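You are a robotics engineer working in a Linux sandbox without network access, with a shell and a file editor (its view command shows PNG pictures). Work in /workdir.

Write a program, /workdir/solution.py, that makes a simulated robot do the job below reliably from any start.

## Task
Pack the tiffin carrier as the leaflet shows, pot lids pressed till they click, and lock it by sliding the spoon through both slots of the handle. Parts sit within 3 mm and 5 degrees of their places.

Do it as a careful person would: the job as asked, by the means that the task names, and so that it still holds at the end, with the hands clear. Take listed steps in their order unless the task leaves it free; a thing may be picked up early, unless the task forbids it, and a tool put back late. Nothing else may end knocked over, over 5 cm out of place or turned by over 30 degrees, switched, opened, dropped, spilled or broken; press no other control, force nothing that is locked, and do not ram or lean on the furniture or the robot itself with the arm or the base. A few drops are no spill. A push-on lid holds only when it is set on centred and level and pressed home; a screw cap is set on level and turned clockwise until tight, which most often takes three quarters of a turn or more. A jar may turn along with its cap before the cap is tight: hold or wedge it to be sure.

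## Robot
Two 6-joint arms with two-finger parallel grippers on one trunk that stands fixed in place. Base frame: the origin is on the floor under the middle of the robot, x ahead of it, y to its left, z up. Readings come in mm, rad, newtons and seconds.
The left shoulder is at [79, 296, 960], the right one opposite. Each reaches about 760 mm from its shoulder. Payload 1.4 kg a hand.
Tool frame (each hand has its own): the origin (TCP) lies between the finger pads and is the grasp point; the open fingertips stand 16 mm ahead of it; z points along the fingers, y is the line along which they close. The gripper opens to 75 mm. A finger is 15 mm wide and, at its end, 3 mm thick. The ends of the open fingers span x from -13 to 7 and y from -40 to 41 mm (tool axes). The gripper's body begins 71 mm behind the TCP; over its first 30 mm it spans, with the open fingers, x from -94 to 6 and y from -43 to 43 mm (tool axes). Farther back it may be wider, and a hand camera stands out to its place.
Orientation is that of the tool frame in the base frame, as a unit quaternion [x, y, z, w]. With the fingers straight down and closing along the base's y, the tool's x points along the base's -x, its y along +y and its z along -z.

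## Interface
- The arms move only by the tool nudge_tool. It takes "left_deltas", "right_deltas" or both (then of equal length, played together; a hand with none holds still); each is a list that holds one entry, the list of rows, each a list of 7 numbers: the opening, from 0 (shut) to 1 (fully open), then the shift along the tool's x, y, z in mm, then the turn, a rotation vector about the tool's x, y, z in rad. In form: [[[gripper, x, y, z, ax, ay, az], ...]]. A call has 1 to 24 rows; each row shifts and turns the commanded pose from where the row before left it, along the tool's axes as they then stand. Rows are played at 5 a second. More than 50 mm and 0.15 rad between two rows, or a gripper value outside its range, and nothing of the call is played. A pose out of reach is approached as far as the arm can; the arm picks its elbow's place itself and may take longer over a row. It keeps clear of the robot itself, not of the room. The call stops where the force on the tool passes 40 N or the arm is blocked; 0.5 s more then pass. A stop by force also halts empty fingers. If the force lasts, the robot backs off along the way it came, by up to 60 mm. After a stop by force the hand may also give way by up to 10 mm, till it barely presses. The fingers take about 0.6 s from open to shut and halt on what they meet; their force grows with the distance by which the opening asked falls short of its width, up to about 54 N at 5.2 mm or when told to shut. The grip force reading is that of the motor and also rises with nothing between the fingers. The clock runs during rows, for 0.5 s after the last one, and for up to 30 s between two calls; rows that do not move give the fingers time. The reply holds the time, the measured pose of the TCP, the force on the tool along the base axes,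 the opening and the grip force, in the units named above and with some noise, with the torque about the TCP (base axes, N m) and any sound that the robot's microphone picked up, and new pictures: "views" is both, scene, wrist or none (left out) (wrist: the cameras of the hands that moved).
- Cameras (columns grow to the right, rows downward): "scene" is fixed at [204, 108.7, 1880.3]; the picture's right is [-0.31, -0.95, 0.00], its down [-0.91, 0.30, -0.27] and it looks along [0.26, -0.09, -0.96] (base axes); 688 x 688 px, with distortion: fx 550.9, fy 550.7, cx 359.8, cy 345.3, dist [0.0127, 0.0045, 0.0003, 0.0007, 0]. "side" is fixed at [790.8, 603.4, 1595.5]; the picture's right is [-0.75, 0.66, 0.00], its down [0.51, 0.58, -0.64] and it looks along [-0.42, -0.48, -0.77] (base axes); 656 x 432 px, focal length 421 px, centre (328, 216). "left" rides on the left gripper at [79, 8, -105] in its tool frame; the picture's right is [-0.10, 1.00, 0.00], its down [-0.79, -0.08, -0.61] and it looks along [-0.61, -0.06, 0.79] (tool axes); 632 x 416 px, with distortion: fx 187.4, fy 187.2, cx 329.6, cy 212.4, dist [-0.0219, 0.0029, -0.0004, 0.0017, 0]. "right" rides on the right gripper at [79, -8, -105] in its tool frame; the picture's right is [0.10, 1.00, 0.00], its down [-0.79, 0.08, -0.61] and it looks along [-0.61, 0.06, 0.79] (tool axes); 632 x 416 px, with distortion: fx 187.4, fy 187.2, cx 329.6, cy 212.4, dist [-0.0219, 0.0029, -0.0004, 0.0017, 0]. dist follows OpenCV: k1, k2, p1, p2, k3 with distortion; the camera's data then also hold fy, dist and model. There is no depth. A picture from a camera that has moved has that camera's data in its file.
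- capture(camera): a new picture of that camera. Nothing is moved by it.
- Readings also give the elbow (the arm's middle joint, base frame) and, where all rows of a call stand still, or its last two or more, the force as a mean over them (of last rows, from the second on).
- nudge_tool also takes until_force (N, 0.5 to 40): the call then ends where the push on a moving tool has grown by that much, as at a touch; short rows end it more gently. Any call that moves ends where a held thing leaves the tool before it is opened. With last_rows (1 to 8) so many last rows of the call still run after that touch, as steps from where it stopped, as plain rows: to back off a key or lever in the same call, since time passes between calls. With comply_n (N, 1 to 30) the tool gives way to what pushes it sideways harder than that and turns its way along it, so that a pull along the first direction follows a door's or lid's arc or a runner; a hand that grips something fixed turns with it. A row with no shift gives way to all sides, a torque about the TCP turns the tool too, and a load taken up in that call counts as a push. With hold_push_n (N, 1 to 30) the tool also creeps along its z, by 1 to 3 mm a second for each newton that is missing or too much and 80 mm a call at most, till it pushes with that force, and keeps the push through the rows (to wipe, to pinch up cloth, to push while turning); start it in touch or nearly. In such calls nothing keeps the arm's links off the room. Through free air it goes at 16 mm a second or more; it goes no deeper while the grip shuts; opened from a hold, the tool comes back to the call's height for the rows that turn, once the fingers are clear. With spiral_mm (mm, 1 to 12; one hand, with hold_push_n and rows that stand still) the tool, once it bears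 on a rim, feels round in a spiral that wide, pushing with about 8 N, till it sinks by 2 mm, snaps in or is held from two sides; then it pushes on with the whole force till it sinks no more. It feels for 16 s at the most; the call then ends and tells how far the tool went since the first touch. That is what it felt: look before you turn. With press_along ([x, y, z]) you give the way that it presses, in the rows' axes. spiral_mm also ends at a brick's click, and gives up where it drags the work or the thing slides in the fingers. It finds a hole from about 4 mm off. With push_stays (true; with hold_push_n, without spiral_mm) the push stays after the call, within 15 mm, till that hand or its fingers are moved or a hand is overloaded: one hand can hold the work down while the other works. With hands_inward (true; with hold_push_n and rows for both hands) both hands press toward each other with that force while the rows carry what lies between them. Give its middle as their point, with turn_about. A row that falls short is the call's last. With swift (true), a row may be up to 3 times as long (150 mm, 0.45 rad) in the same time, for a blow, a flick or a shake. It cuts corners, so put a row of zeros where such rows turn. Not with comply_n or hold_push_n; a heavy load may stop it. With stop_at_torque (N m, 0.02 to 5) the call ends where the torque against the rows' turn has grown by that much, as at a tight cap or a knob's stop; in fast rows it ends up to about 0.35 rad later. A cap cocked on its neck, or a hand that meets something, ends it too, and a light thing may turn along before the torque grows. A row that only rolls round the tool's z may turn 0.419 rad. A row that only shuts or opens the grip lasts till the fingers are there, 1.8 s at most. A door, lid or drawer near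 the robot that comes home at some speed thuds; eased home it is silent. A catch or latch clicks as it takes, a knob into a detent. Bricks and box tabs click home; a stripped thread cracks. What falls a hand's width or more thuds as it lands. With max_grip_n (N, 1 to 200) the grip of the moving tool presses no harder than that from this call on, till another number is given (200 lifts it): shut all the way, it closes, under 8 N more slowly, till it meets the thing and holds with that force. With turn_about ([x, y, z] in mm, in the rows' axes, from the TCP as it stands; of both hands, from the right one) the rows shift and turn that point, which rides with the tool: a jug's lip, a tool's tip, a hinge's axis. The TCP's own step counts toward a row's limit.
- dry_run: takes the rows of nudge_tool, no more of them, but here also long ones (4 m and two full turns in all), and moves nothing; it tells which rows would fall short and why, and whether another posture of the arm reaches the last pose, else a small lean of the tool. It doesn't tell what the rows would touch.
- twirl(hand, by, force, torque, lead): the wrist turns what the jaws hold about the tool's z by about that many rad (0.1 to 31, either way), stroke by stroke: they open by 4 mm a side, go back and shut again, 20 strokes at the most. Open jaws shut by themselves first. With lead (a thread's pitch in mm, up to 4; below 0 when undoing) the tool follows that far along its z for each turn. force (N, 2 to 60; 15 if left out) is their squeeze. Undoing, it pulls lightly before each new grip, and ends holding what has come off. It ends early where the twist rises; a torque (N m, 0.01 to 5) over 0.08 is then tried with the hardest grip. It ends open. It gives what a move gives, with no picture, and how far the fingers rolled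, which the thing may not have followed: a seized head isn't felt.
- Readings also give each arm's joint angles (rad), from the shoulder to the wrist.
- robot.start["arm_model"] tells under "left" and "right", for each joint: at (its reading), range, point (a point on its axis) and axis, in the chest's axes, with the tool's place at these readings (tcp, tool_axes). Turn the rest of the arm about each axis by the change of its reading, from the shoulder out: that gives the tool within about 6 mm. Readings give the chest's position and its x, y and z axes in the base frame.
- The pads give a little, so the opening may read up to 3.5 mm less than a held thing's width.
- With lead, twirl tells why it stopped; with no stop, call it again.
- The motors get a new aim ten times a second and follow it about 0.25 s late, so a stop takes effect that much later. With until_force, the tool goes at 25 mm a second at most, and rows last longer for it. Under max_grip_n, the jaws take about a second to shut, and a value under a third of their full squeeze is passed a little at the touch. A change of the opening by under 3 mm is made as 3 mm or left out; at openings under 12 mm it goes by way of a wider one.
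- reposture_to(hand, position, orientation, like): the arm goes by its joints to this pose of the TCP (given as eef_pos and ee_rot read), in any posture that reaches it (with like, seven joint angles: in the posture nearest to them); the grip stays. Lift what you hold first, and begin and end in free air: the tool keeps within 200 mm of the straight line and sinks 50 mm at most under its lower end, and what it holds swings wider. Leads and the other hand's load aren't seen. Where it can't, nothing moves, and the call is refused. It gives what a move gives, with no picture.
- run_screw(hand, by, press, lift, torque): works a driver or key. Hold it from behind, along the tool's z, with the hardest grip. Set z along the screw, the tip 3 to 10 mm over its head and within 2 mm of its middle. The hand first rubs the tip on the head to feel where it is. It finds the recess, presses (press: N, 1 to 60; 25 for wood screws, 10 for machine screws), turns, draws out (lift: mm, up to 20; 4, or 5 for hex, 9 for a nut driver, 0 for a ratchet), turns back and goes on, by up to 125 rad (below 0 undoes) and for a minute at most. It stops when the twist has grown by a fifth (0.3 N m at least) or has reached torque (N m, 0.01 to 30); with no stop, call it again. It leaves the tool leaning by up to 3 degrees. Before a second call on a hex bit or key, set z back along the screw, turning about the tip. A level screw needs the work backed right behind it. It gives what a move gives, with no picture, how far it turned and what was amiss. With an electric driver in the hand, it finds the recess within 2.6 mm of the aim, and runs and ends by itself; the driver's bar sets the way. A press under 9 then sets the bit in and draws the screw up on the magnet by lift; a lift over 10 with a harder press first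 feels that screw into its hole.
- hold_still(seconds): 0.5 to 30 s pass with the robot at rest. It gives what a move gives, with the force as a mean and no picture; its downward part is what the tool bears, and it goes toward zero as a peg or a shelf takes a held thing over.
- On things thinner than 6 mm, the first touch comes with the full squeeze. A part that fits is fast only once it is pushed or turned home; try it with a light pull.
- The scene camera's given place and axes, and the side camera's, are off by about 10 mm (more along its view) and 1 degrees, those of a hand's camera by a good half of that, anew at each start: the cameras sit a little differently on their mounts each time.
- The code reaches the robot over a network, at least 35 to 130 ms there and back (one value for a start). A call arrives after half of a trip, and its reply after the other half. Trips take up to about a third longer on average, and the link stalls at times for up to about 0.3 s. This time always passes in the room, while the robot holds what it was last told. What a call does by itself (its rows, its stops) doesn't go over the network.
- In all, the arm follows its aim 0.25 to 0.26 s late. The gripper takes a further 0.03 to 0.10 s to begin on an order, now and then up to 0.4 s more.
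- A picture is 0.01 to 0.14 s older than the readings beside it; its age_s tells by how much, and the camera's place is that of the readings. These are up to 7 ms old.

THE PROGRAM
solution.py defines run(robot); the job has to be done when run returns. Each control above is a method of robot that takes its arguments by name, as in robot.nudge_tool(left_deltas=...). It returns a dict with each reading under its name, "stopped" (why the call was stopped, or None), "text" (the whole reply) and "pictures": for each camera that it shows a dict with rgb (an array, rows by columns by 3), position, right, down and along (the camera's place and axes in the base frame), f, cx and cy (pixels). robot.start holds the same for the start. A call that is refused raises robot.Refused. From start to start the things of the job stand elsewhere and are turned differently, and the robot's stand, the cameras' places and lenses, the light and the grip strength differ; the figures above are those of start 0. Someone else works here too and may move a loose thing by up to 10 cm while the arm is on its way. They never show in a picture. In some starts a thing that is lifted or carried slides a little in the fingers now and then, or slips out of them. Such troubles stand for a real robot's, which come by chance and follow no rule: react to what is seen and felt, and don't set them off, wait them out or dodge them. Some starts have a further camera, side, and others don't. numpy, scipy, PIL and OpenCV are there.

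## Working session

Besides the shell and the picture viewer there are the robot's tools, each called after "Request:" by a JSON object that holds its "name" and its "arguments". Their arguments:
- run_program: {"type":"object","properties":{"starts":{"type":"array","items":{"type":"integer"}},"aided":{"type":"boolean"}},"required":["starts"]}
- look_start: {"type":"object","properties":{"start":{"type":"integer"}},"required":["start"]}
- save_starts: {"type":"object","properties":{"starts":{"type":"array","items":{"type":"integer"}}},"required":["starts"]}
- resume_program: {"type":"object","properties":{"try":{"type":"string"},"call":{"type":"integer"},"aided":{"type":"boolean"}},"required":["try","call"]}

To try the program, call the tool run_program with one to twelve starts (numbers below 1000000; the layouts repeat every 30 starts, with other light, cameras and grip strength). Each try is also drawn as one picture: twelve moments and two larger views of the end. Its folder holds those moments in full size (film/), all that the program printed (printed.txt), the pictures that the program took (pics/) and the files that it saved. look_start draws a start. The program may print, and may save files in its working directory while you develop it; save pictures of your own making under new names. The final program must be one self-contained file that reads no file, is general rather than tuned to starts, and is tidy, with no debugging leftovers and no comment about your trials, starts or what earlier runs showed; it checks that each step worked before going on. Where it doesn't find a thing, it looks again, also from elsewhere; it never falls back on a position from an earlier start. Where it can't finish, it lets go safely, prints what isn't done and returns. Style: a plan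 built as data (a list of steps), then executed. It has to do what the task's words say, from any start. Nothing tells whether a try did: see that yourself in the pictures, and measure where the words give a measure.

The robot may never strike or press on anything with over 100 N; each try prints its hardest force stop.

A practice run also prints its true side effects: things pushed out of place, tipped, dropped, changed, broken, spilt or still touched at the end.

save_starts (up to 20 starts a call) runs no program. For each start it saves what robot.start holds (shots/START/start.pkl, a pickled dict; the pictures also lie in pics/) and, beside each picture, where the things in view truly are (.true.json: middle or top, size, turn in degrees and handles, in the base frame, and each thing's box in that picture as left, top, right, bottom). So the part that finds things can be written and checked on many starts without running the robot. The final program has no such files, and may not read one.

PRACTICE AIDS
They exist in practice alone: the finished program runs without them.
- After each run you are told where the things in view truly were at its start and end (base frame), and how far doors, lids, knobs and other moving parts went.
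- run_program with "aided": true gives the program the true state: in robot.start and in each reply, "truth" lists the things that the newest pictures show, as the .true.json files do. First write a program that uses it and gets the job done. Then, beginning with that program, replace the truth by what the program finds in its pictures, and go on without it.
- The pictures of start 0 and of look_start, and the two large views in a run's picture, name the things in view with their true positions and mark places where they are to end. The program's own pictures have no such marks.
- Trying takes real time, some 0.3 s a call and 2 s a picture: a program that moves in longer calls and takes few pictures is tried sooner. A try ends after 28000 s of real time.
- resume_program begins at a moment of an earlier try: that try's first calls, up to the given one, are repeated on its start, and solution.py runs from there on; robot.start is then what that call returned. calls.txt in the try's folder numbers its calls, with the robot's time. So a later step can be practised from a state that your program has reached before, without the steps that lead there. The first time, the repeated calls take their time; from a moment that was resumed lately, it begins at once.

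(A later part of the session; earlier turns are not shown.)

```bash
cd /workdir && ls runs/020_start3 | head -50; awk '/^STEP 5/,/^STEP 7/' runs/020_start3/log.txt | cut -c1-260 | head -90
```

```text
L001.pkl
L002.pkl
L003.pkl
L004.pkl
L005.pkl
L006.pkl
L007.pkl
L008.pkl
L009.pkl
L010.pkl
L011.pkl
L012.pkl
L013.pkl
L014.pkl
L015.pkl
L016.pkl
L017.pkl
L018.pkl
L019.pkl
L020.pkl
L021.pkl
L022.pkl
L023.pkl
L024.pkl
L025.pkl
L026.pkl
L027.pkl
L028.pkl
L029.pkl
L030.pkl
L031.pkl
L032.pkl
L033.pkl
L034.pkl
L035.pkl
L036.pkl
L037.pkl
L038.pkl
L039.pkl
L040.pkl
L041.pkl
L042.pkl
L043.pkl
L044.pkl
L045.pkl
L046.pkl
L047.pkl
L048.pkl
L049.pkl
L050.pkl
STEP 5 pot lid call 171 real 1315 cpu 97 {'nud': (133, 577), 'cap': (38, 89)}
 WAY pot lid left cost 8.0 drop 0 from [ 514.2 -107.3  759.2] pick h-50 p40 r-0 put h-74 p40 r0 grip [-6.6  0.  20.8]
   c172 r3 t312.4 r3.2 [566.4 38.4 840.9] lag [0.3 -0.7 0.9] 0.7 F [2 2 0] g42.8/0    
   c173 r3 t313.7 r2.3 [537.1 49.2 847.3] lag [-1.5 2.1 -1.4] 0.6 F [4 0 -0] g42.7/0    
   creep -> [-1.8 2.7 -1.5] [-0.8 0.3 -0.7] 
   c174 r4 t315.3 r2.6 [512.2 38.7 894.2] lag [-1.0 -0.4 -0.7] 0.3 F [-0 -1 -1] g42.8/0    
   c175 r4 t316.8 r1.9 [488.8 25.4 941.4] lag [-2.6 -0.1 -0.5] 0.4 F [1 0 -0] g42.8/0    
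   creep -> [-1.6 -0.3 0.3] [-0.2 0.1 0.2] 
   c177 r25 t323.3 r1.3 [140.8 -505.6 1007.3] lag [-1.4 1.5 1.2] 0.4 F [0 -2 1] g42.8/0    
   c179 l29 t332.6 r3.9 [510.6 -99.5 836.6] lag [-0.4 -4.0 -1.8] 0.5 F [-4 4 0] g42.8/0    
   c180 l1 t334.2 r2.0 [510.2 -99.9 836.8] lag [-0.0 -3.6 -2.0] 0.4 F [-0 -0 0] g57.8/0    {'max_grip_n': 200}
  LOOK 49 c181 l hand[-0.6 1.4 0.2 -0.3 0.0 0.0] fg0.40  | leaflet 105 s0.19 c1.0 d[0.1 0.1 -0.0 0.0 0.0 0.0] | pot lid 228 s0.47 c1.0 d[0.3 -0.7 0.0 0.0 -0.0 -0.0] | red tin 563 s0.22 c-1.0 d[-0.0 0.0 -0.0 0.0 0.0 0.0] | frame 513 s0.18 c-1.0 d[0.0 0.1 -0.0 0
   c182 l1 t335.9 r2.3 [510.2 -102.9 836.1] lag [-0.6 -2.7 -2.2] 0.3 F [4 -3 -0] g57.8/0    
   creep -> [-0.5 0.0 -1.2] [-0.2 0.1 -0.2] 
  LOOK 50 c183 l hand[0.3 0.1 0.2 -0.0 0.1 -0.0] fg0.42  | leaflet 105 s0.19 c1.0 d[-0.0 -0.0 -0.0 -0.0 0.0 -0.0] | pot lid 161 s0.25 c1.0 d[0.0 -0.0 0.0 0.0 0.0 0.0] | pot lid 228 s0.46 c1.0 d[0.9 0.1 0.0 0.0 -0.0 -0.0] | red tin 569 s0.18 c-1.0 d[-0.0 0.0 -0
   c184 l2 t337.7 r2.1 [510.4 -104.1 807.8] lag [-0.8 -1.8 -1.8] 0.2 F [-0 -0 2] g57.8/0    
   c185 l2 t338.8 r1.6 [511.4 -104.8 778.5] lag [-1.8 -0.8 -0.4] 0.4 F [-4 3 2] g57.8/0    
   c186 l1 t339.7 r1.5 [510.5 -104.3 777.7] lag [-1.6 -0.2 1.4] 0.6 F [2 -2 -0] g57.8/0    
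   c187 l1 t340.7 r1.6 [509.7 -103.6 778.6] lag [-0.9 -0.4 2.1] 0.3 F [-1 0 -2] g57.8/0    
   creep -> [0.6 0.1 1.4] [0.1 -0.2 -0.1] 
   c188 l2 t342.0 r2.2 [510.1 -103.1 778.6] lag [-1.3 -0.9 2.1] 0.1 F [0 -0 1] g45.1/54    {'max_grip_n': 200.0}
   c189 l4 t343.5 r3.0 [509.7 -103.5 833.2] lag [-0.8 -0.2 2.1] 0.4 F [1 0 -0] g45.1/54    
   creep -> [0.4 0.4 0.4] [-0.0 0.0 -0.0] 
   c190 l11 t346.5 r5.8 [544.7 14.7 852.8] lag [-2.8 -3.1 0.7] 0.6 F [-2 2 0] g45.1/53    
  LOOK 51 c191 l hand[-0.1 0.0 -0.1 0.0 -0.0 -0.1] fg0.44  | pot lid 169 s0.42 c0.5 d[-1.2 0.5 0.6 1.0 1.8 -0.0] | red tin 821 s0.30 c-1.0 d[0.1 0.1 -0.0 -0.1 0.0 -0.0] | frame 556 s0.34 c-1.0 d[0.2 3.4 -0.1 0.0 -0.1 3.5]
   c192 l1 t348.2 r2.9 [544.2 13.7 849.6] lag [-1.0 -2.0 2.1] 0.5 F [1 -0 0] g45.1/54    
   creep -> [0.6 -0.3 1.0] [-0.2 -0.5 -0.4] 
   c193 l2 t350.0 r4.2 [545.5 13.4 838.5] lag [-1.8 -1.9 -2.1] 0.5 F [-0 -0 1] g45.1/54    
   c194 l1 t350.9 r1.8 [545.2 13.5 834.8] lag [-1.9 -1.8 -1.2] 0.4 F [1 -0 1] g45.1/54    
   creep -> [-0.3 0.0 -0.3] [-0.0 0.0 -0.0] 
  LOOK 52 c195 l hand[-0.2 -0.0 -0.1 0.0 0.0 0.0] fg0.46  | pot lid 169 s0.32 c0.7 d[-0.1 0.1 0.3 0.4 -0.0 0.0] | red tin 923 s0.34 c-1.0 d[0.0 -0.3 -0.0 -0.1 0.1 0.1] | frame 563 s0.32 c-1.0 d[0.6 0.8 -0.1 -0.0 -0.0 0.0] | pot 258 s0.24 c0.0 d[-0.0 -0.0 0.0 -
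   c196 l1 t352.6 r2.9 [544.5 13.2 823.3] lag [-0.7 -1.3 -1.2] 0.5 F [1 -1 1] g45.1/54    
   c197 l1 t353.6 r1.8 [544.9 13.3 821.3] lag [-0.3 -0.9 0.7] 0.5 F [-1 1 0] g45.1/54    
   c198 l1 t354.5 r1.9 [545.5 13.8 822.2] lag [-0.4 -1.0 1.1] 0.4 F [-1 0 0] g45.1/53    
   creep -> [0.1 0.0 1.0] [0.2 0.2 0.2] 
  LOOK 53 c199 l hand[0.3 -0.6 -0.0 -0.0 -0.0 0.0] fg0.45  | pot lid 168 s0.28 c0.8 d[0.3 -0.3 0.3 -0.4 -0.8 0.0] | red tin 1050 s0.35 c-1.0 d[0.1 -0.0 0.0 0.0 0.0 0.0] | frame 487 s0.31 c-1.0 d[-0.7 0.5 0.0 0.0 0.0 0.1] | pot 147 s0.22 c0.0 d[-0.0 0.0 -0.0 0.
  LOOK 54 c199 l hand[-0.0 -0.1 0.0 0.0 -0.0 0.0] fg0.45  | pot lid 165 s0.33 c0.8 d[0.1 -0.9 0.1 -0.9 -0.5 0.0] | red tin 1047 s0.36 c-1.0 d[0.0 -0.0 0.0 -0.0 0.0 0.0] | frame 487 s0.31 c-1.0 d[-0.1 -0.1 -0.0 0.0 0.0 -0.0] | pot 144 s0.22 c0.0 d[0.0 0.0 0.0 0
   c200 l1 t357.0 r4.7 [544.6 14.3 815.0] lag [1.0 -0.9 -2.3] 0.3 F [-3 1 1] g45.1/54    
   c201 l1 t358.0 r2.8 [544.9 13.3 812.7] lag [1.6 0.2 -2.2] 0.6 F [1 -1 2] g45.1/54    
   c202 l1 t358.9 r2.4 [545.4 13.4 812.3] lag [1.8 0.9 -2.2] 0.9 F [-2 1 4] g45.1/53    
   creep -> [0.5 1.0 -0.3] [-0.3 0.3 0.2] 
   c203 l1 t359.9 r2.5 [546.2 11.9 810.9] lag [1.0 2.4 -6.8] 1.2 F [-5 3 8] g45.1/53    
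   c204 l1 t360.8 r2.4 [546.4 11.7 810.7] lag [0.8 2.6 -9.1] 1.3 F [-2 2 8] g45.1/54    
   c205 l1 t361.8 r2.3 [546.6 11.5 809.8] lag [0.6 2.9 -10.7] 1.8 F [-6 4 12] g45.1/54    
   c206 l1 t362.7 r2.4 [548.4 9.5 809.4] lag [-1.3 4.9 -12.7] 2.3 F [-2 4 15] g45.1/54    
   c207 l1 t363.7 r2.6 [548.5 9.6 808.9] lag [-1.4 4.9 -14.7] 2.6 F [-4 5 16] g45.1/54    
   c208 l1 t364.6 r2.5 [551.1 6.8 808.4] lag [-4.0 7.7 -16.6] 3.4 F [-4 4 15] g45.1/53    
   c209 l1 t365.6 r3.1 [551.1 8.8 812.6] lag [-3.9 5.7 -4.4] 2.4 F [1 -1 0] g45.1/54    
   c210 l1 t366.6 r2.6 [548.9 14.5 819.4] lag [-2.5 -0.1 0.7] 0.6 F [3 -2 -0] g45.1/54    
   c211 l1 t368.2 r4.2 [545.3 14.3 821.5] lag [-1.7 -0.6 0.4] 0.7 F [2 -1 0] g45.1/53    
   creep -> [-0.5 -0.7 0.5] [0.5 -0.1 -0.2] 
  LOOK 55 c212 l hand[0.5 0.1 0.3 -0.1 -0.0 -0.0] fg0.45  | pot lid 164 s0.24 c0.7 d[-2.5 0.1 0.7 -0.0 3.1 0.0] | red tin 1076 s0.37 c-1.0 d[0.2 -0.2 0.0 -0.0 0.0 -0.0] | frame 545 s0.20 c-1.0 d[4.2 -3.5 0.0 -0.0 0.0 -1.1]
  LOOK 56 c212 l hand[-0.0 -0.0 0.0 -0.0 -0.0 -0.0] fg0.45  | pot lid 165 s0.33 c0.7 d[-1.8 -0.3 -0.1 -0.3 2.3 0.0] | red tin 1082 s0.37 c-1.0 d[-0.0 -0.0 -0.0 -0.0 0.0 -0.0] | frame 554 s0.16 c-1.0 d[-0.0 -0.1 -0.0 -0.0 0.0 -0.0]
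   c213 l2 t370.8 r5.1 [549.9 11.1 821.4] lag [-0.6 -1.5 0.8] 0.3 F [3 -1 -1] g45.1/54    
   creep -> [0.9 -1.1 0.7] [-0.3 -0.4 0.7] 
   c214 l1 t371.8 r2.5 [551.7 7.8 817.2] lag [-1.9 1.1 -5.4] 1.0 F [-1 1 6] g44.9/53    
   c215 l1 t372.7 r2.5 [551.3 6.2 815.1] lag [-2.2 4.2 -7.6] 2.0 F [1 1 8] g44.5/52    
   c216 l1 t373.7 r2.6 [550.5 4.0 817.2] lag [-0.2 1.0 -1.4] 0.6 F [2 1 2] g44.5/51    
   creep -> [0.3 6.1 -6.1] [-0.5 1.7 -0.3] SHORT
   c217 l2 t374.9 r3.6 [545.7 12.2 822.8] lag [-1.9 0.3 0.0] 1.1 F [-4 1 1] g44.5/51    
   creep -> [-0.9 1.5 -0.8] [0.1 0.8 -0.5] 
  LOOK 57 c218 l hand[0.3 0.4 -0.2 -0.1 -0.0 -0.0] fg0.44  | pot lid 158 s0.18 c0.4 d[-0.5 0.0 1.9 -0.1 2.0 0.1] | red tin 1072 s0.35 c-1.0 d[-0.6 -0.3 -0.1 -0.0 -0.1 -0.1] | frame 539 s0.22 c-1.0 d[0.5 -0.6 -0.0 -0.0 0.0 0.3] | pot 147 s0.19 c0.0 d[0.0 0.0 0.
  LOOK 58 c218 l hand[0.0 0.0 -0.0 -0.0 -0.0 -0.0] fg0.44  | pot lid 156 s0.48 c0.6 d[-4.1 0.6 -1.4 2.2 7.6 0.1] | red tin 1072 s0.36 c-1.0 d[-0.0 -0.0 -0.0 -0.0 0.0 -0.0] | frame 542 s0.22 c-1.0 d[-0.0 -0.1 -0.1 -0.1 -0.0 -0.1] | pot 148 s0.20 c0.0 d[0.0 0.0 
   c219 l4 t378.2 r7.0 [555.0 4.7 821.4] lag [-5.4 -0.6 0.1] 1.3 F [2 -1 0] g44.4/50    
   c220 l1 t379.1 r3.2 [554.9 4.6 822.9] lag [-8.1 -0.6 -1.5] 2.4 F [4 -0 -0] g44.4/50   {'the left forearm leant on something, up to 4 N': ''} 
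   c221 l1 t380.1 r2.7 [554.0 5.0 822.7] lag [-9.7 -1.2 -2.5] 3.1 F [2 1 1] g44.4/50   {'the left forearm leant on something, up to 5 N': ''} 
   c222 l1 t381.0 r3.4 [552.5 4.0 821.8] lag [-10.1 -0.7 -2.9] 3.0 F [-1 2 2] g44.4/50   {'the left forearm leant on something, up to 5 N': ''} 
   creep -> [-1.3 0.3 -0.6] [0.3 -0.2 -0.2] 
   c223 l1 t382.0 r2.7 [559.9 2.2 821.5] lag [-18.7 1.4 -13.5] 5.7 F [-0 3 4] g44.4/50   {'the left forearm leant on something, up to 11 N': ''} 
   c224 l2 t383.1 r3.3 [560.0 1.5 823.4] lag [-9.8 -0.1 -4.6] 2.9 F [3 0 1] g44.4/50   {'the left forearm leant on something, up to 11 N': ''} 
   creep -> [-8.8 2.9 -13.2] [1.6 1.7 -1.6] SHORT
   c225 l4 t384.6 r5.0 [541.6 8.6 824.7] lag [-6.5 4.1 -5.4] 2.6 F [2 -1 0] g44.4/50   {'the left forearm leant on something, up to 6 N': ''} 
   c226 l1 t385.6 r3.0 [543.4 11.5 822.7] lag [-6.1 4.9 -5.4] 2.5 F [-0 0 2] g44.4/50    
   creep -> [1.4 2.2 -0.7] [-1.0 0.7 0.3] 
  LOOK 59 c227 l hand[-1.1 -0.6 -0.3 0.0 -0.2 0.0] fg0.43  | pot lid 158 s0.46 c0.6 d[-1.0 -0.0 0.0 -0.4 0.1 0.0] | red tin 1065 s0.38 c-1.0 d[-0.2 0.3 0.0 -0.0 0.0 -0.3] | frame 482 s0.27 c-1.0 d[-2.9 1.1 0.0 0.2 0.0 0.5] | pot 167 s0.15 c0.0 d[0.0 0.0 0.0 0.
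   c228 l4 t388.1 r7.3 [550.5 8.9 821.3] lag [-6.9 1.7 -5.4] 2.5 F [3 -1 2] g44.4/50   {'the left forearm leant on something, up to 5 N': ''} 
   c229 l1 t389.7 r5.2 [552.0 8.2 821.6] lag [-8.9 0.4 -5.5] 2.8 F [2 -1 2] g44.4/50   {'the left forearm leant on something, up to 4 N': ''} 
   c230 l1 t390.7 r2.6 [552.3 7.7 821.1] lag [-10.7 -0.6 -5.4] 3.0 F [-3 1 3] g44.4/50   {'the left forearm leant on something, up to 6 N': ''} 
   c231 l1 t391.6 r2.6 [551.7 6.9 821.4] lag [-11.6 -0.9 -5.7] 3.2 F [1 1 2] g44.4/50   {'the left forearm leant on something, up to 6 N': ''} 
   creep -> [-1.7 -0.7 -0.3] [0.4 -0.3 -0.1] 
   c232 l1 t392.6 r2.7 [558.4 4.5 820.5] lag [-19.8 1.2 -15.7] 5.0 F [-1 6 10] g44.4/50   {'the left forearm leant on something, up to 10 N': ''} 
   c233 l1 t393.6 r2.7 [559.5 3.4 822.3] lag [-12.3 0.5 -7.4] 3.2 F [-2 3 3] g44.4/50   {'the left forearm leant on something, up to 10 N': ''} 
   creep -> [-9.5 2.8 -12.2] [1.8 1.3 -0.5] SHORT
   c234 l4 t395.1 r4.8 [544.9 9.0 822.4] lag [-11.3 4.2 -6.1] 3.7 F [-2 0 1] g44.4/50   {'the left forearm leant on something, up to 6 N': ''} 
   c235 l1 t396.1 r2.6 [543.6 11.8 821.3] lag [-10.0 4.5 -5.2] 3.3 F [3 -2 1] g44.4/50    
   creep -> [1.2 1.9 0.7] [-0.6 0.6 0.3] 
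  LOOK 60 c236 l hand[0.2 0.5 0.3 -0.1 -0.1 0.0] fg0.44  | pot lid 157 s0.52 c0.4 d[-0.2 0.0 0.2 -0.0 0.0 -0.0] | red tin 1066 s0.36 c-1.0 d[-0.5 -1.0 -0.0 0.1 -0.0 0.1] | frame 510 s0.29 c-1.0 d[2.9 0.1 -0.0 -0.0 0.1 1.3] | pot 135 s0.06 c0.0 d[0.0 0.0 0.0 0.
   c237 l4 t398.9 r6.8 [548.9 9.3 818.4] lag [-9.0 -0.7 -3.0] 3.0 F [1 2 1] g44.4/50   {'the left forearm leant on something, up to 5 N': ''} 
   c238 l1 t399.9 r2.9 [550.5 8.4 819.7] lag [-9.7 -3.0 -2.4] 3.7 F [3 3 4] g44.4/50   {'the left forearm leant on something, up to 5 N': ''} 
   c239 l1 t400.8 r2.6 [550.7 7.5 819.6] lag [-10.1 -4.7 -1.7] 3.8 F [-3 5 4] g44.4/50   {'the left forearm leant on something, up to 4 N': ''} 
```

```bash
cd /workdir && export OMP_NUM_THREADS=1 && cat ov2.py && grep -h "TRUE\|MISFIT" runs/020_start*/log.txt | cut -c1-200 | head -70; grep -c leant runs/020_start*/log.txt
```

```text
# ov2.py scale cols run:look[:body[:half]] ... crops around a body (default whole picture), with and without dots
from off import *
s=float(sys.argv[1]); ims=[]
for a in sys.argv[3:]:
    a=a.split(':'); w,arm,p,_=look(a[0],int(a[1])); box=None
    if len(a)>2:
        B=[b for b in w.bodies if b.name==a[2].replace('_',' ')]; b=min(B,key=lambda b:np.linalg.norm(b.pose[:3,3]-(arm.pose[:3,3] if arm else 0)))
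        h=int(a[3]) if len(a)>3 else 60; c=p.project(carry(b.pose,b.shape.outline(np.array([0,0,900.]))[0])).mean(0); x=int(np.clip(c[0],h,p.width-h)); y=int(np.clip(c[1],h,p.height-h)); box=(x-h,y-h,x+h,y+h)
    for d in ([False,True] if os.environ.get('RAW') else [True]): ims.append(overlay(w,arm,p,s,box,d,':'.join(a[:2])))
save(grid(ims,int(sys.argv[2])))
  MISFIT red tin [1.2 0.2] [-0.5 1.0 0.2 -0.1 -0.1 0.2]
  TRUE red tin [-80.0 -324.0 4.0] yaw -14 tilt 0 basetilt 0 est [-0.5 1.0 0.2 -0.1 -0.1 0.2] goal [0.0 0.0 3.7]
  MISFIT pot [0.3 0.2] [-0.1 -0.2 0.2 -0.2 0.2 79.8]
  TRUE pot [-17.5 -29.1 -7.0] yaw 90 tilt 0 basetilt 0 est [-0.1 -0.2 0.2 -0.2 0.2 79.8] goal [-17.0 -29.4 3.4]
  MISFIT pot [0.7 0.3] [0.5 -0.1 -0.5 0.1 0.3 79.9]
  TRUE pot [-17.0 28.6 -7.0] yaw -59 tilt 0 basetilt 0 est [0.5 -0.1 -0.5 0.1 0.3 79.9] goal [-17.0 29.4 3.4]
  MISFIT pot [0.5 0.3] [0.5 0.2 0.1 0.2 -0.2 10.1]
  TRUE pot [33.9 0.8 -7.0] yaw 63 tilt 0 basetilt 0 est [0.5 0.2 0.1 0.2 -0.2 10.1] goal [34.0 0.0 3.4]
  MISFIT pot lid [1.7 0.5] [-0.4 -0.1 -1.7 0.4 -0.3 79.7]
  MISFIT pot lid [1.5 0.0] [0.6 -0.7 -1.2 0.0 -0.0 80.0]
  MISFIT pot lid [1.7 0.7] [-0.3 -0.7 -1.5 0.3 -0.6 20.2]
  MISFIT green tin [1.5 1.2] [1.1 -0.2 1.0 0.0 1.8 179.7]
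  TRUE green tin [-0.7 -1.2 51.0] yaw 0 tilt 1 basetilt 0 est [1.1 -0.2 1.0 0.0 1.8 179.7] goal [0.0 0.0 53.7]
  MISFIT divider [2.1 0.3] [-0.8 -1.5 1.2 -0.1 -0.1 -0.3]
  TRUE divider [1.2 -0.7 -6.0] yaw 89 tilt 1 basetilt 1 est [-0.8 -1.5 1.2 -0.1 -0.1 -0.3] goal [0.0 0.0 3.4]
  MISFIT orange laddoo [2.2 0.0] [1.7 1.4 0.0 -0.1 -0.0 80.2]
  TRUE orange laddoo [2.8 35.4 -7.0] yaw 1 tilt 1 basetilt 1 est [1.7 1.4 0.0 -0.1 -0.0 80.2] goal [0.0 35.0 3.4]
  MISFIT orange laddoo [1.6 0.0] [1.5 0.1 0.3 -0.1 0.1 -10.1]
  TRUE orange laddoo [0.1 -34.5 -6.0] yaw 80 tilt 1 basetilt 1 est [1.5 0.1 0.3 -0.1 0.1 -10.1] goal [0.0 -35.0 3.4]
  MISFIT white laddoo [2.2 0.0] [1.9 -0.1 -1.1 -0.0 0.0 -0.3]
  TRUE white laddoo [35.7 -0.6 -6.0] yaw -51 tilt 1 basetilt 1 est [1.9 -0.1 -1.1 -0.0 0.0 -0.3] goal [35.0 0.0 3.4]
  TRUE white laddoo [32.7 1.5 -6.0] yaw -51 tilt 1 basetilt 1 est [72.6 0.2 -0.9 -0.0 0.0 -0.3] goal [-35.0 0.0 3.4]
  MISFIT red tin [0.9 0.8] [0.3 -0.8 0.2 -0.5 -0.4 -0.5]
  TRUE red tin [-45.0 -345.0 4.0] yaw -1 tilt 0 basetilt 0 est [0.3 -0.8 0.2 -0.5 -0.4 -0.5] goal [0.0 0.0 3.7]
  MISFIT pot [0.4 0.6] [-0.0 -0.2 0.4 0.0 -0.6 70.2]
  TRUE pot [-17.5 -30.3 -7.0] yaw -40 tilt 0 basetilt 0 est [-0.0 -0.2 0.4 0.0 -0.6 70.2] goal [-17.0 -29.4 3.4]
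  MISFIT pot [0.5 0.2] [0.4 -0.1 0.2 0.2 0.1 79.9]
  TRUE pot [-17.5 29.7 -7.0] yaw 0 tilt 0 basetilt 0 est [0.4 -0.1 0.2 0.2 0.1 79.9] goal [-17.0 29.4 3.4]
  MISFIT pot [0.5 0.2] [0.4 -0.3 0.2 0.1 0.2 19.9]
  TRUE pot [34.0 -0.4 -7.0] yaw -59 tilt 0 basetilt 0 est [0.4 -0.3 0.2 0.1 0.2 19.9] goal [34.0 0.0 3.4]
  TRUE pot [34.0 -1.2 -7.0] yaw -58 tilt 0 basetilt 0 est [52.0 29.1 -28.2 -0.4 -0.4 19.9] goal [-17.0 -29.4 31.4]
  MISFIT red tin [0.8 0.5] [0.7 -0.2 0.2 0.1 -0.4 0.3]
  TRUE red tin [-80.0 -370.0 4.0] yaw -12 tilt 0 basetilt 0 est [0.7 -0.2 0.2 0.1 -0.4 0.3] goal [0.0 0.0 3.7]
  MISFIT pot [0.8 0.2] [0.5 -0.3 -0.4 -0.2 0.1 -60.0]
  TRUE pot [-16.3 -29.0 -7.0] yaw 81 tilt 0 basetilt 0 est [0.5 -0.3 -0.4 -0.2 0.1 -60.0] goal [-17.0 -29.4 3.4]
  MISFIT pot [1.7 0.2] [-0.7 -1.3 0.8 0.1 -0.1 70.1]
  TRUE pot [-17.4 29.0 -7.0] yaw 36 tilt 0 basetilt 0 est [-0.7 -1.3 0.8 0.1 -0.1 70.1] goal [-17.0 29.4 3.4]
  MISFIT pot [1.2 0.5] [-0.2 -1.0 -0.7 0.0 0.5 40.0]
  TRUE pot [34.2 -1.0 -7.0] yaw -2 tilt 0 basetilt 0 est [-0.2 -1.0 -0.7 0.0 0.5 40.0] goal [34.0 0.0 3.4]
  MISFIT pot lid [2.2 0.3] [0.5 -1.4 -1.7 -0.3 -0.1 -80.2]
  MISFIT red tin [0.7 0.5] [0.4 -0.4 0.3 0.3 0.2 -0.3]
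  TRUE red tin [-81.0 -346.0 4.0] yaw -9 tilt 0 basetilt 0 est [0.4 -0.4 0.3 0.3 0.2 -0.3] goal [0.0 0.0 3.7]
  MISFIT pot [0.8 0.2] [0.0 -0.4 0.7 -0.1 -0.2 69.8]
  TRUE pot [-17.7 -29.1 -7.0] yaw -37 tilt 0 basetilt 0 est [0.0 -0.4 0.7 -0.1 -0.2 69.8] goal [-17.0 -29.4 3.4]
  MISFIT pot [0.6 0.1] [0.1 -0.5 -0.3 -0.1 -0.0 80.2]
  TRUE pot [-16.7 28.7 -7.0] yaw -71 tilt 0 basetilt 0 est [0.1 -0.5 -0.3 -0.1 -0.0 80.2] goal [-17.0 29.4 3.4]
  MISFIT pot [0.6 0.1] [-0.2 -0.5 -0.2 -0.1 0.0 0.2]
  TRUE pot [33.4 0.2 -7.0] yaw -60 tilt 0 basetilt 0 est [-0.2 -0.5 -0.2 -0.1 0.0 0.2] goal [34.0 0.0 3.4]
  MISFIT pot lid [1.1 0.4] [0.3 -0.7 -0.8 0.1 0.3 69.9]
  MISFIT pot lid [3.4 1.1] [1.2 1.8 -2.5 1.1 -0.4 79.6]
  MISFIT red tin [1.7 0.2] [1.6 -0.3 -0.4 0.1 0.1 0.1]
  TRUE red tin [-83.0 -346.0 4.0] yaw -11 tilt 0 basetilt 0 est [1.6 -0.3 -0.4 0.1 0.1 0.1] goal [0.0 0.0 3.7]
  MISFIT pot [0.2 0.7] [0.0 -0.1 -0.2 -0.4 0.6 -79.9]
  TRUE pot [-16.3 -28.3 -7.0] yaw 69 tilt 0 basetilt 0 est [0.0 -0.1 -0.2 -0.4 0.6 -79.9] goal [-17.0 -29.4 3.4]
  MISFIT pot [0.9 0.1] [0.6 -0.5 0.5 0.1 -0.1 79.8]
  TRUE pot [-16.4 29.6 -7.0] yaw 9 tilt 0 basetilt 0 est [0.6 -0.5 0.5 0.1 -0.1 79.8] goal [-17.0 29.4 3.4]
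  MISFIT pot [0.5 0.2] [-0.1 0.4 -0.3 0.0 -0.2 30.0]
  TRUE pot [33.4 0.8 -7.0] yaw -30 tilt 0 basetilt 0 est [-0.1 0.4 -0.3 0.0 -0.2 30.0] goal [34.0 0.0 3.4]
  MISFIT pot lid [3.5 0.8] [0.4 -2.9 -1.9 -0.8 0.3 -80.0]
  TRUE pot [34.4 1.0 -7.0] yaw -30 tilt 0 basetilt 0 est [50.8 29.8 -28.3 0.0 -0.2 30.0] goal [-17.0 -29.4 31.4]
runs/020_start0/log.txt:0
runs/020_start1/log.txt:0
runs/020_start13/log.txt:2
runs/020_start14/log.txt:0
runs/020_start18/log.txt:0
runs/020_start2/log.txt:0
runs/020_start22/log.txt:20
runs/020_start3/log.txt:20
runs/020_start4/log.txt:0
runs/020_start5/log.txt:0
runs/020_start7/log.txt:0
runs/020_start9/log.txt:0
```

```bash
cd /workdir && cat src/s8*.py src/s4*.py
```

```text
# ---------------------------------------------------------------- planning

AMPLE = 25.0


def clearance(arm, tools, gap, solids, load=None):
    """For a stack of the tool's poses, how far the arm and its load stay from solids and from the table."""
    own = gripper_balls(gap) if load is None else np.r_[gripper_balls(gap), load]
    wrist = arm.linkage.balls(tools)
    points = np.concatenate([carry(tools, own[:, :3]), wrist[..., :3]], 1).reshape(-1, 3).astype(np.float32)
    radii = np.tile(np.r_[own[:, 3], wrist[0, :, 3]], len(tools)).astype(np.float32)
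    x, y, z = np.ascontiguousarray(points.T)
    least = np.minimum(2 * (z - radii - TABLE_HEIGHT) + 2, AMPLE)
    lowest = (z - radii).min()
    for solid in solids:
        centre, half = solid.bounds
        if centre[2] + half[2] + AMPLE < lowest:
            continue
        near = np.flatnonzero(np.abs(y - np.float32(centre[1])) - radii < half[1] + AMPLE)
        for column, k in (z, 2), (x, 0):
            near = near[np.abs(column[near] - centre[k]) - radii[near] < half[k] + AMPLE]
        if len(near):
            least[near] = np.minimum(least[near], solid.distance(points[near]) - radii[near])
    return least.reshape(len(tools), -1).min(1)


def drawn_back(tools, distance):
    """The tool, moved up as steeply as it can while its pads slide along what lies between them."""
    across = tools[..., :3, 1]
    return moved(tools, distance * unit(Z - across * across[..., 2:]))


def strain(arm, paths, gap, solids, wanted):
    """How near each path, a row of the tool's poses, comes to the arm's limits and to obstacles."""
    flat = paths.reshape((-1,) + paths.shape[-3:])
    room = np.full(len(flat), -1.0)
    likely = np.flatnonzero(arm.linkage.room(flat[:, 0]) > -25)
    room[likely] = arm.room(flat[likely]).min(1)
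    cost, reached = np.full(len(flat), np.inf), np.flatnonzero(room > 1.5)
    if len(reached):
        clear = clearance(arm, flat[reached].reshape(-1, 4, 4), gap, solids).reshape(len(reached), -1).min(1)
        cost[reached] = 10 * np.exp(-room[reached] / 4) + 10 * np.exp(-np.maximum(clear, -4) / wanted)
    return cost.reshape(paths.shape[:-3])


def waypoints(start, goal, count, level):
    """Poses through which a way may lead: some beside each end, and more between the two."""
    random, nodes = np.random.default_rng(count), [start, goal]
    for end in start, goal:
        backward = unit(-end[:3, 2] * [1, 1, 0] + 0.3 * end[:3, 0] * [1, 1, 0])
        nodes += [moved(end, way * far + Z * up)
                  for way, far in ((X, 0), *product((-X, backward), (50, 110, 180))) for up in (0, 40, 100)][1:]
    for end in [start, goal] * count:
        place = start[:3, 3] + random.random() * (goal - start)[:3, 3] + random.uniform((-180, -60, 0), (20, 60, 130))
        axes = turn(Z, random.uniform(-100, 100)) @ end if level else pointing(*random.uniform((-60, 10), (60, 40)))
        nodes.append(pose(place, axes[:3, :3]))
        step = random.random() * random.uniform((-170, -80, -10, -50), (20, 80, 90, 50))
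        nodes.append(pose(end[:3, 3] + step[:3], (turn(Z, step[3]) @ end)[:3, :3]))
    return np.array(nodes)


def cheapest_legs(costs):
    """The cost and the legs of the cheapest path from node 0 to node 1."""
    total, previous = dijkstra(costs, indices=0, return_predecessors=True)
    legs = [(previous[1], 1)]
    while legs[0][0] > 0:
        legs.insert(0, (previous[legs[0][0]], legs[0][0]))
    return total[1], legs


def route(arm, goal, solids):
    """The corners of a clear way to a goal, each with the least clearance on the way to it. A load stays level.

    Legs are checked only as the cheapest path comes to use them; those that pass where one was blocked are tried later.
    """
    load = arm.load and np.concatenate([solid.placed(arm.load.local).balls() for solid in arm.load.shape.solids])
    for count in 25, 60, 100:
        nodes = waypoints(arm.pose, goal, count, level=arm.load is not None)
        clear = clearance(arm, nodes, arm.gap, solids, load)
        least = min(4, clear[0] - 1, clear[1] - 1)
        nodes = nodes[(np.arange(len(nodes)) < 2) | (clear > least + 3) & (arm.room(nodes) > 3)]
        spans = nodes[None, :, :3, 3] - nodes[:, None, :3, 3]
        cosine = (np.einsum("aij,bij->ab", nodes[:, :3, :3], nodes[:, :3, :3]) - 1) / 2
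        costs = np.linalg.norm(spans, axis=-1) + 60 * np.arccos(np.clip(cosine, -1, 1)) + 50
        suspect, margins, best, lowest = np.zeros_like(costs), np.full_like(costs, np.nan), None, np.inf
        for turn_number in range(8 * count):
            total, legs = cheapest_legs(costs + suspect * np.isnan(margins))
            if total >= 0.97 * lowest or best and turn_number > 80:
                break
            for a, b in [leg for leg in legs[::-1] if np.isnan(margins[leg])]:
                steps = between(nodes[a], nodes[b], 12, 4)
                room = arm.room(steps)
                clear = clearance(arm, steps, arm.gap, solids, load) if room.min() > 0.5 else room - 99
                margins[a, b] = clear.min()
                costs[a, b] += 150 * np.exp(-clear / 5).sum() if clear.min() > least else np.inf
                if clear.min() < 12:
                    spot = steps[clear.argmin(), :3, 3] - nodes[:, None, :3, 3]
                    along = np.clip(dot(spot, spans) / (dot(spans, spans) + 1), 0, 1)
                    suspect += 40 * (np.linalg.norm(along[..., None] * spans - spot, axis=-1) < 35)
                if clear.min() <= least:
                    break
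            if sum(costs[leg] for leg in legs) < lowest:
                best, lowest = [(nodes[b], margins[a, b]) for a, b in legs], sum(costs[leg] for leg in legs)
        if best:
            return best
    raise Setback(f"the {arm.side} arm finds no clear way")


# ---------------------------------------------------------------- the arms' kinematics

class Linkage:
    """Closed-form kinematics of an arm: a turning base, three links in one plane and a two-axis wrist."""

    PLATE_EDGE = 112, -66

    def __init__(self, model, chest):
        joints = np.linalg.norm(model["axis"], axis=1) > 0.5
        points, axes = np.array(model["point"])[joints] + chest, unit(np.array(model["axis"])[joints])
        tool = pose(np.array(model["tcp"]) + chest, Rotation.from_matrix(np.array(model["tool_axes"]).T).as_matrix())
        centre = points[5] + axes[5] * ((points[4] - points[5]) @ axes[5])
        self.wrist = carry(inverse(tool), centre)
        self.base = np.r_[points[0, :2], points[1, 2]]
        self.lengths = np.linalg.norm(np.diff([self.base, *points[1:4], centre], axis=0), axis=1)
        angles, _, own_axes = self.posture(tool)
        signs = np.sign(dot(axes, own_axes))
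        travel = (np.array(model["range"]) - np.array(model["at"])[:, None])[joints]
        self.limits = np.sort(angles[:, None] + signs[:, None] * travel, axis=1)

    def posture(self, tool):
        """Angles, points and axes of the six joints for a pose of the tool, or for a stack of poses."""
        offset, upper, fore, last = self.lengths
        centre, x, z = carry(tool, self.wrist), tool[..., :3, 0], tool[..., :3, 2]
        out = unit((centre - self.base) * [1, 1, 0])
        side = np.cross(Z, out)
        link = unit(z - side * dot(z, side)[..., None])
        bend_axis = np.cross(link, side)
        shoulder, wrist = self.base + offset * out, centre - last * link
        reach, rise = dot(wrist - shoulder, out), (wrist - shoulder)[..., 2]
        span = np.hypot(reach, rise)
        first = np.arctan2(rise, reach) + np.arccos(np.clip((upper ** 2 + span ** 2 - fore ** 2) / (2 * upper * span), -1, 1))
        second = np.arctan2(rise - upper * np.sin(first), reach - upper * np.cos(first))
        third = np.arctan2(dot(link, out), -link[..., 2]) - np.pi / 2
        elbow = shoulder + upper * (np.cos(first)[..., None] * out + np.sin(first)[..., None] * Z)
        angles = [np.arctan2(out[..., 1], out[..., 0]), -first, first - second, second - third,
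                  np.arcsin(np.clip(dot(z, side), -1, 1)), np.arctan2(dot(np.cross(x, bend_axis), z), -dot(x, bend_axis))]
        return (np.stack(angles, -1), np.stack([self.base + 0 * out, shoulder, elbow, wrist, centre, centre], -2),
                np.stack([Z + 0 * out, side, side, side, bend_axis, z], -2))

    def room(self, tool):
        """How many degrees a pose leaves to the nearest limit; negative where it can't be reached."""
        angles, points, _ = self.posture(tool)
        spare = np.degrees(np.minimum(angles - self.limits[:, 0], self.limits[:, 1] - angles))
        span = np.linalg.norm(points[..., 3, :] - points[..., 1, :], axis=-1)
        stretch = (self.lengths[1] + self.lengths[2] - span - 4) / 2
        fold = (np.linalg.norm((points[..., 3, :] - self.base)[..., :2], axis=-1) - 130) / 2
        return np.min([spare[..., [0, 1, 3, 5]].min(-1), spare[..., 4] - 12, stretch, fold, self.off_mount(tool) / 2], axis=0)

    def off_mount(self, tool):
        """How far the gripper stays from the plate that carries the arms, and from the arm's own shoulder."""
        places = carry(tool, EXTREMITIES[:, :3]) - self.base
        beyond = places[..., ::2] - self.PLATE_EDGE
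        plate = np.linalg.norm(np.maximum(beyond, 0), axis=-1) + np.minimum(beyond.max(-1), 0)
        return (np.minimum(plate, np.linalg.norm(places[..., :2], axis=-1) - 62) - EXTREMITIES[:, 3]).min(-1)

    def balls(self, tools):
        """Points with radii that cover the wrist's motors and the forearm, for a stack of poses."""
        _, points, axes = self.posture(tools)
        elbow, wrist, centre = points[:, 2], points[:, 3], points[:, 4]
        balls = [(centre + 40 * axes[:, 4], 38), (centre + 62 * axes[:, 4], 38), (wrist, 48)]
        balls += [(wrist + part * (elbow - wrist), 40) for part in (0.15, 0.3, 0.45, 0.6)]
        return np.stack([np.c_[place, np.full(len(place), radius)] for place, radius in balls], 1)

    # How far the arm may differ from its readings: base shift and tilt, joint zeros, sag, link lengths.
    ERROR_SIZES = np.r_[20, 20, 8, 0.003, 0.003, 0.025, 0.015, 0.02, 0.04, 0.03, 0.03, 0.012, 0.012, 0.04, 0.04, 2, 2]

    def error_modes(self, tool):
        """What each kind of error does to the wrist's centre, as small motions in the tool's axes."""
        _, points, axes = self.posture(tool)
        weight = carry(tool, self.wrist + 60 * Z)[..., None, :]
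        sags = axes * dot(axes, np.cross(weight - points, -Z))[..., None] / 300
        none, links = 0 * axes, unit(np.diff(points[..., 1:4, :], axis=-2))
        turns = np.concatenate([none[..., :3, :], none[..., :2, :] + [X, Y], axes, sags[..., 1:5, :], 0 * links], -2)
        shifts = np.cross(turns, points[..., 5:, :] - points[..., [0] * 5 + [0, 1, 2, 3, 4, 5, 1, 2, 3, 4, 0, 0], :])
        shifts[..., :3, :], shifts[..., -2:, :] = np.eye(3), links
        return np.swapaxes(np.concatenate([shifts @ tool[..., :3, :3], turns @ tool[..., :3, :3]], -1), -1, -2)
```

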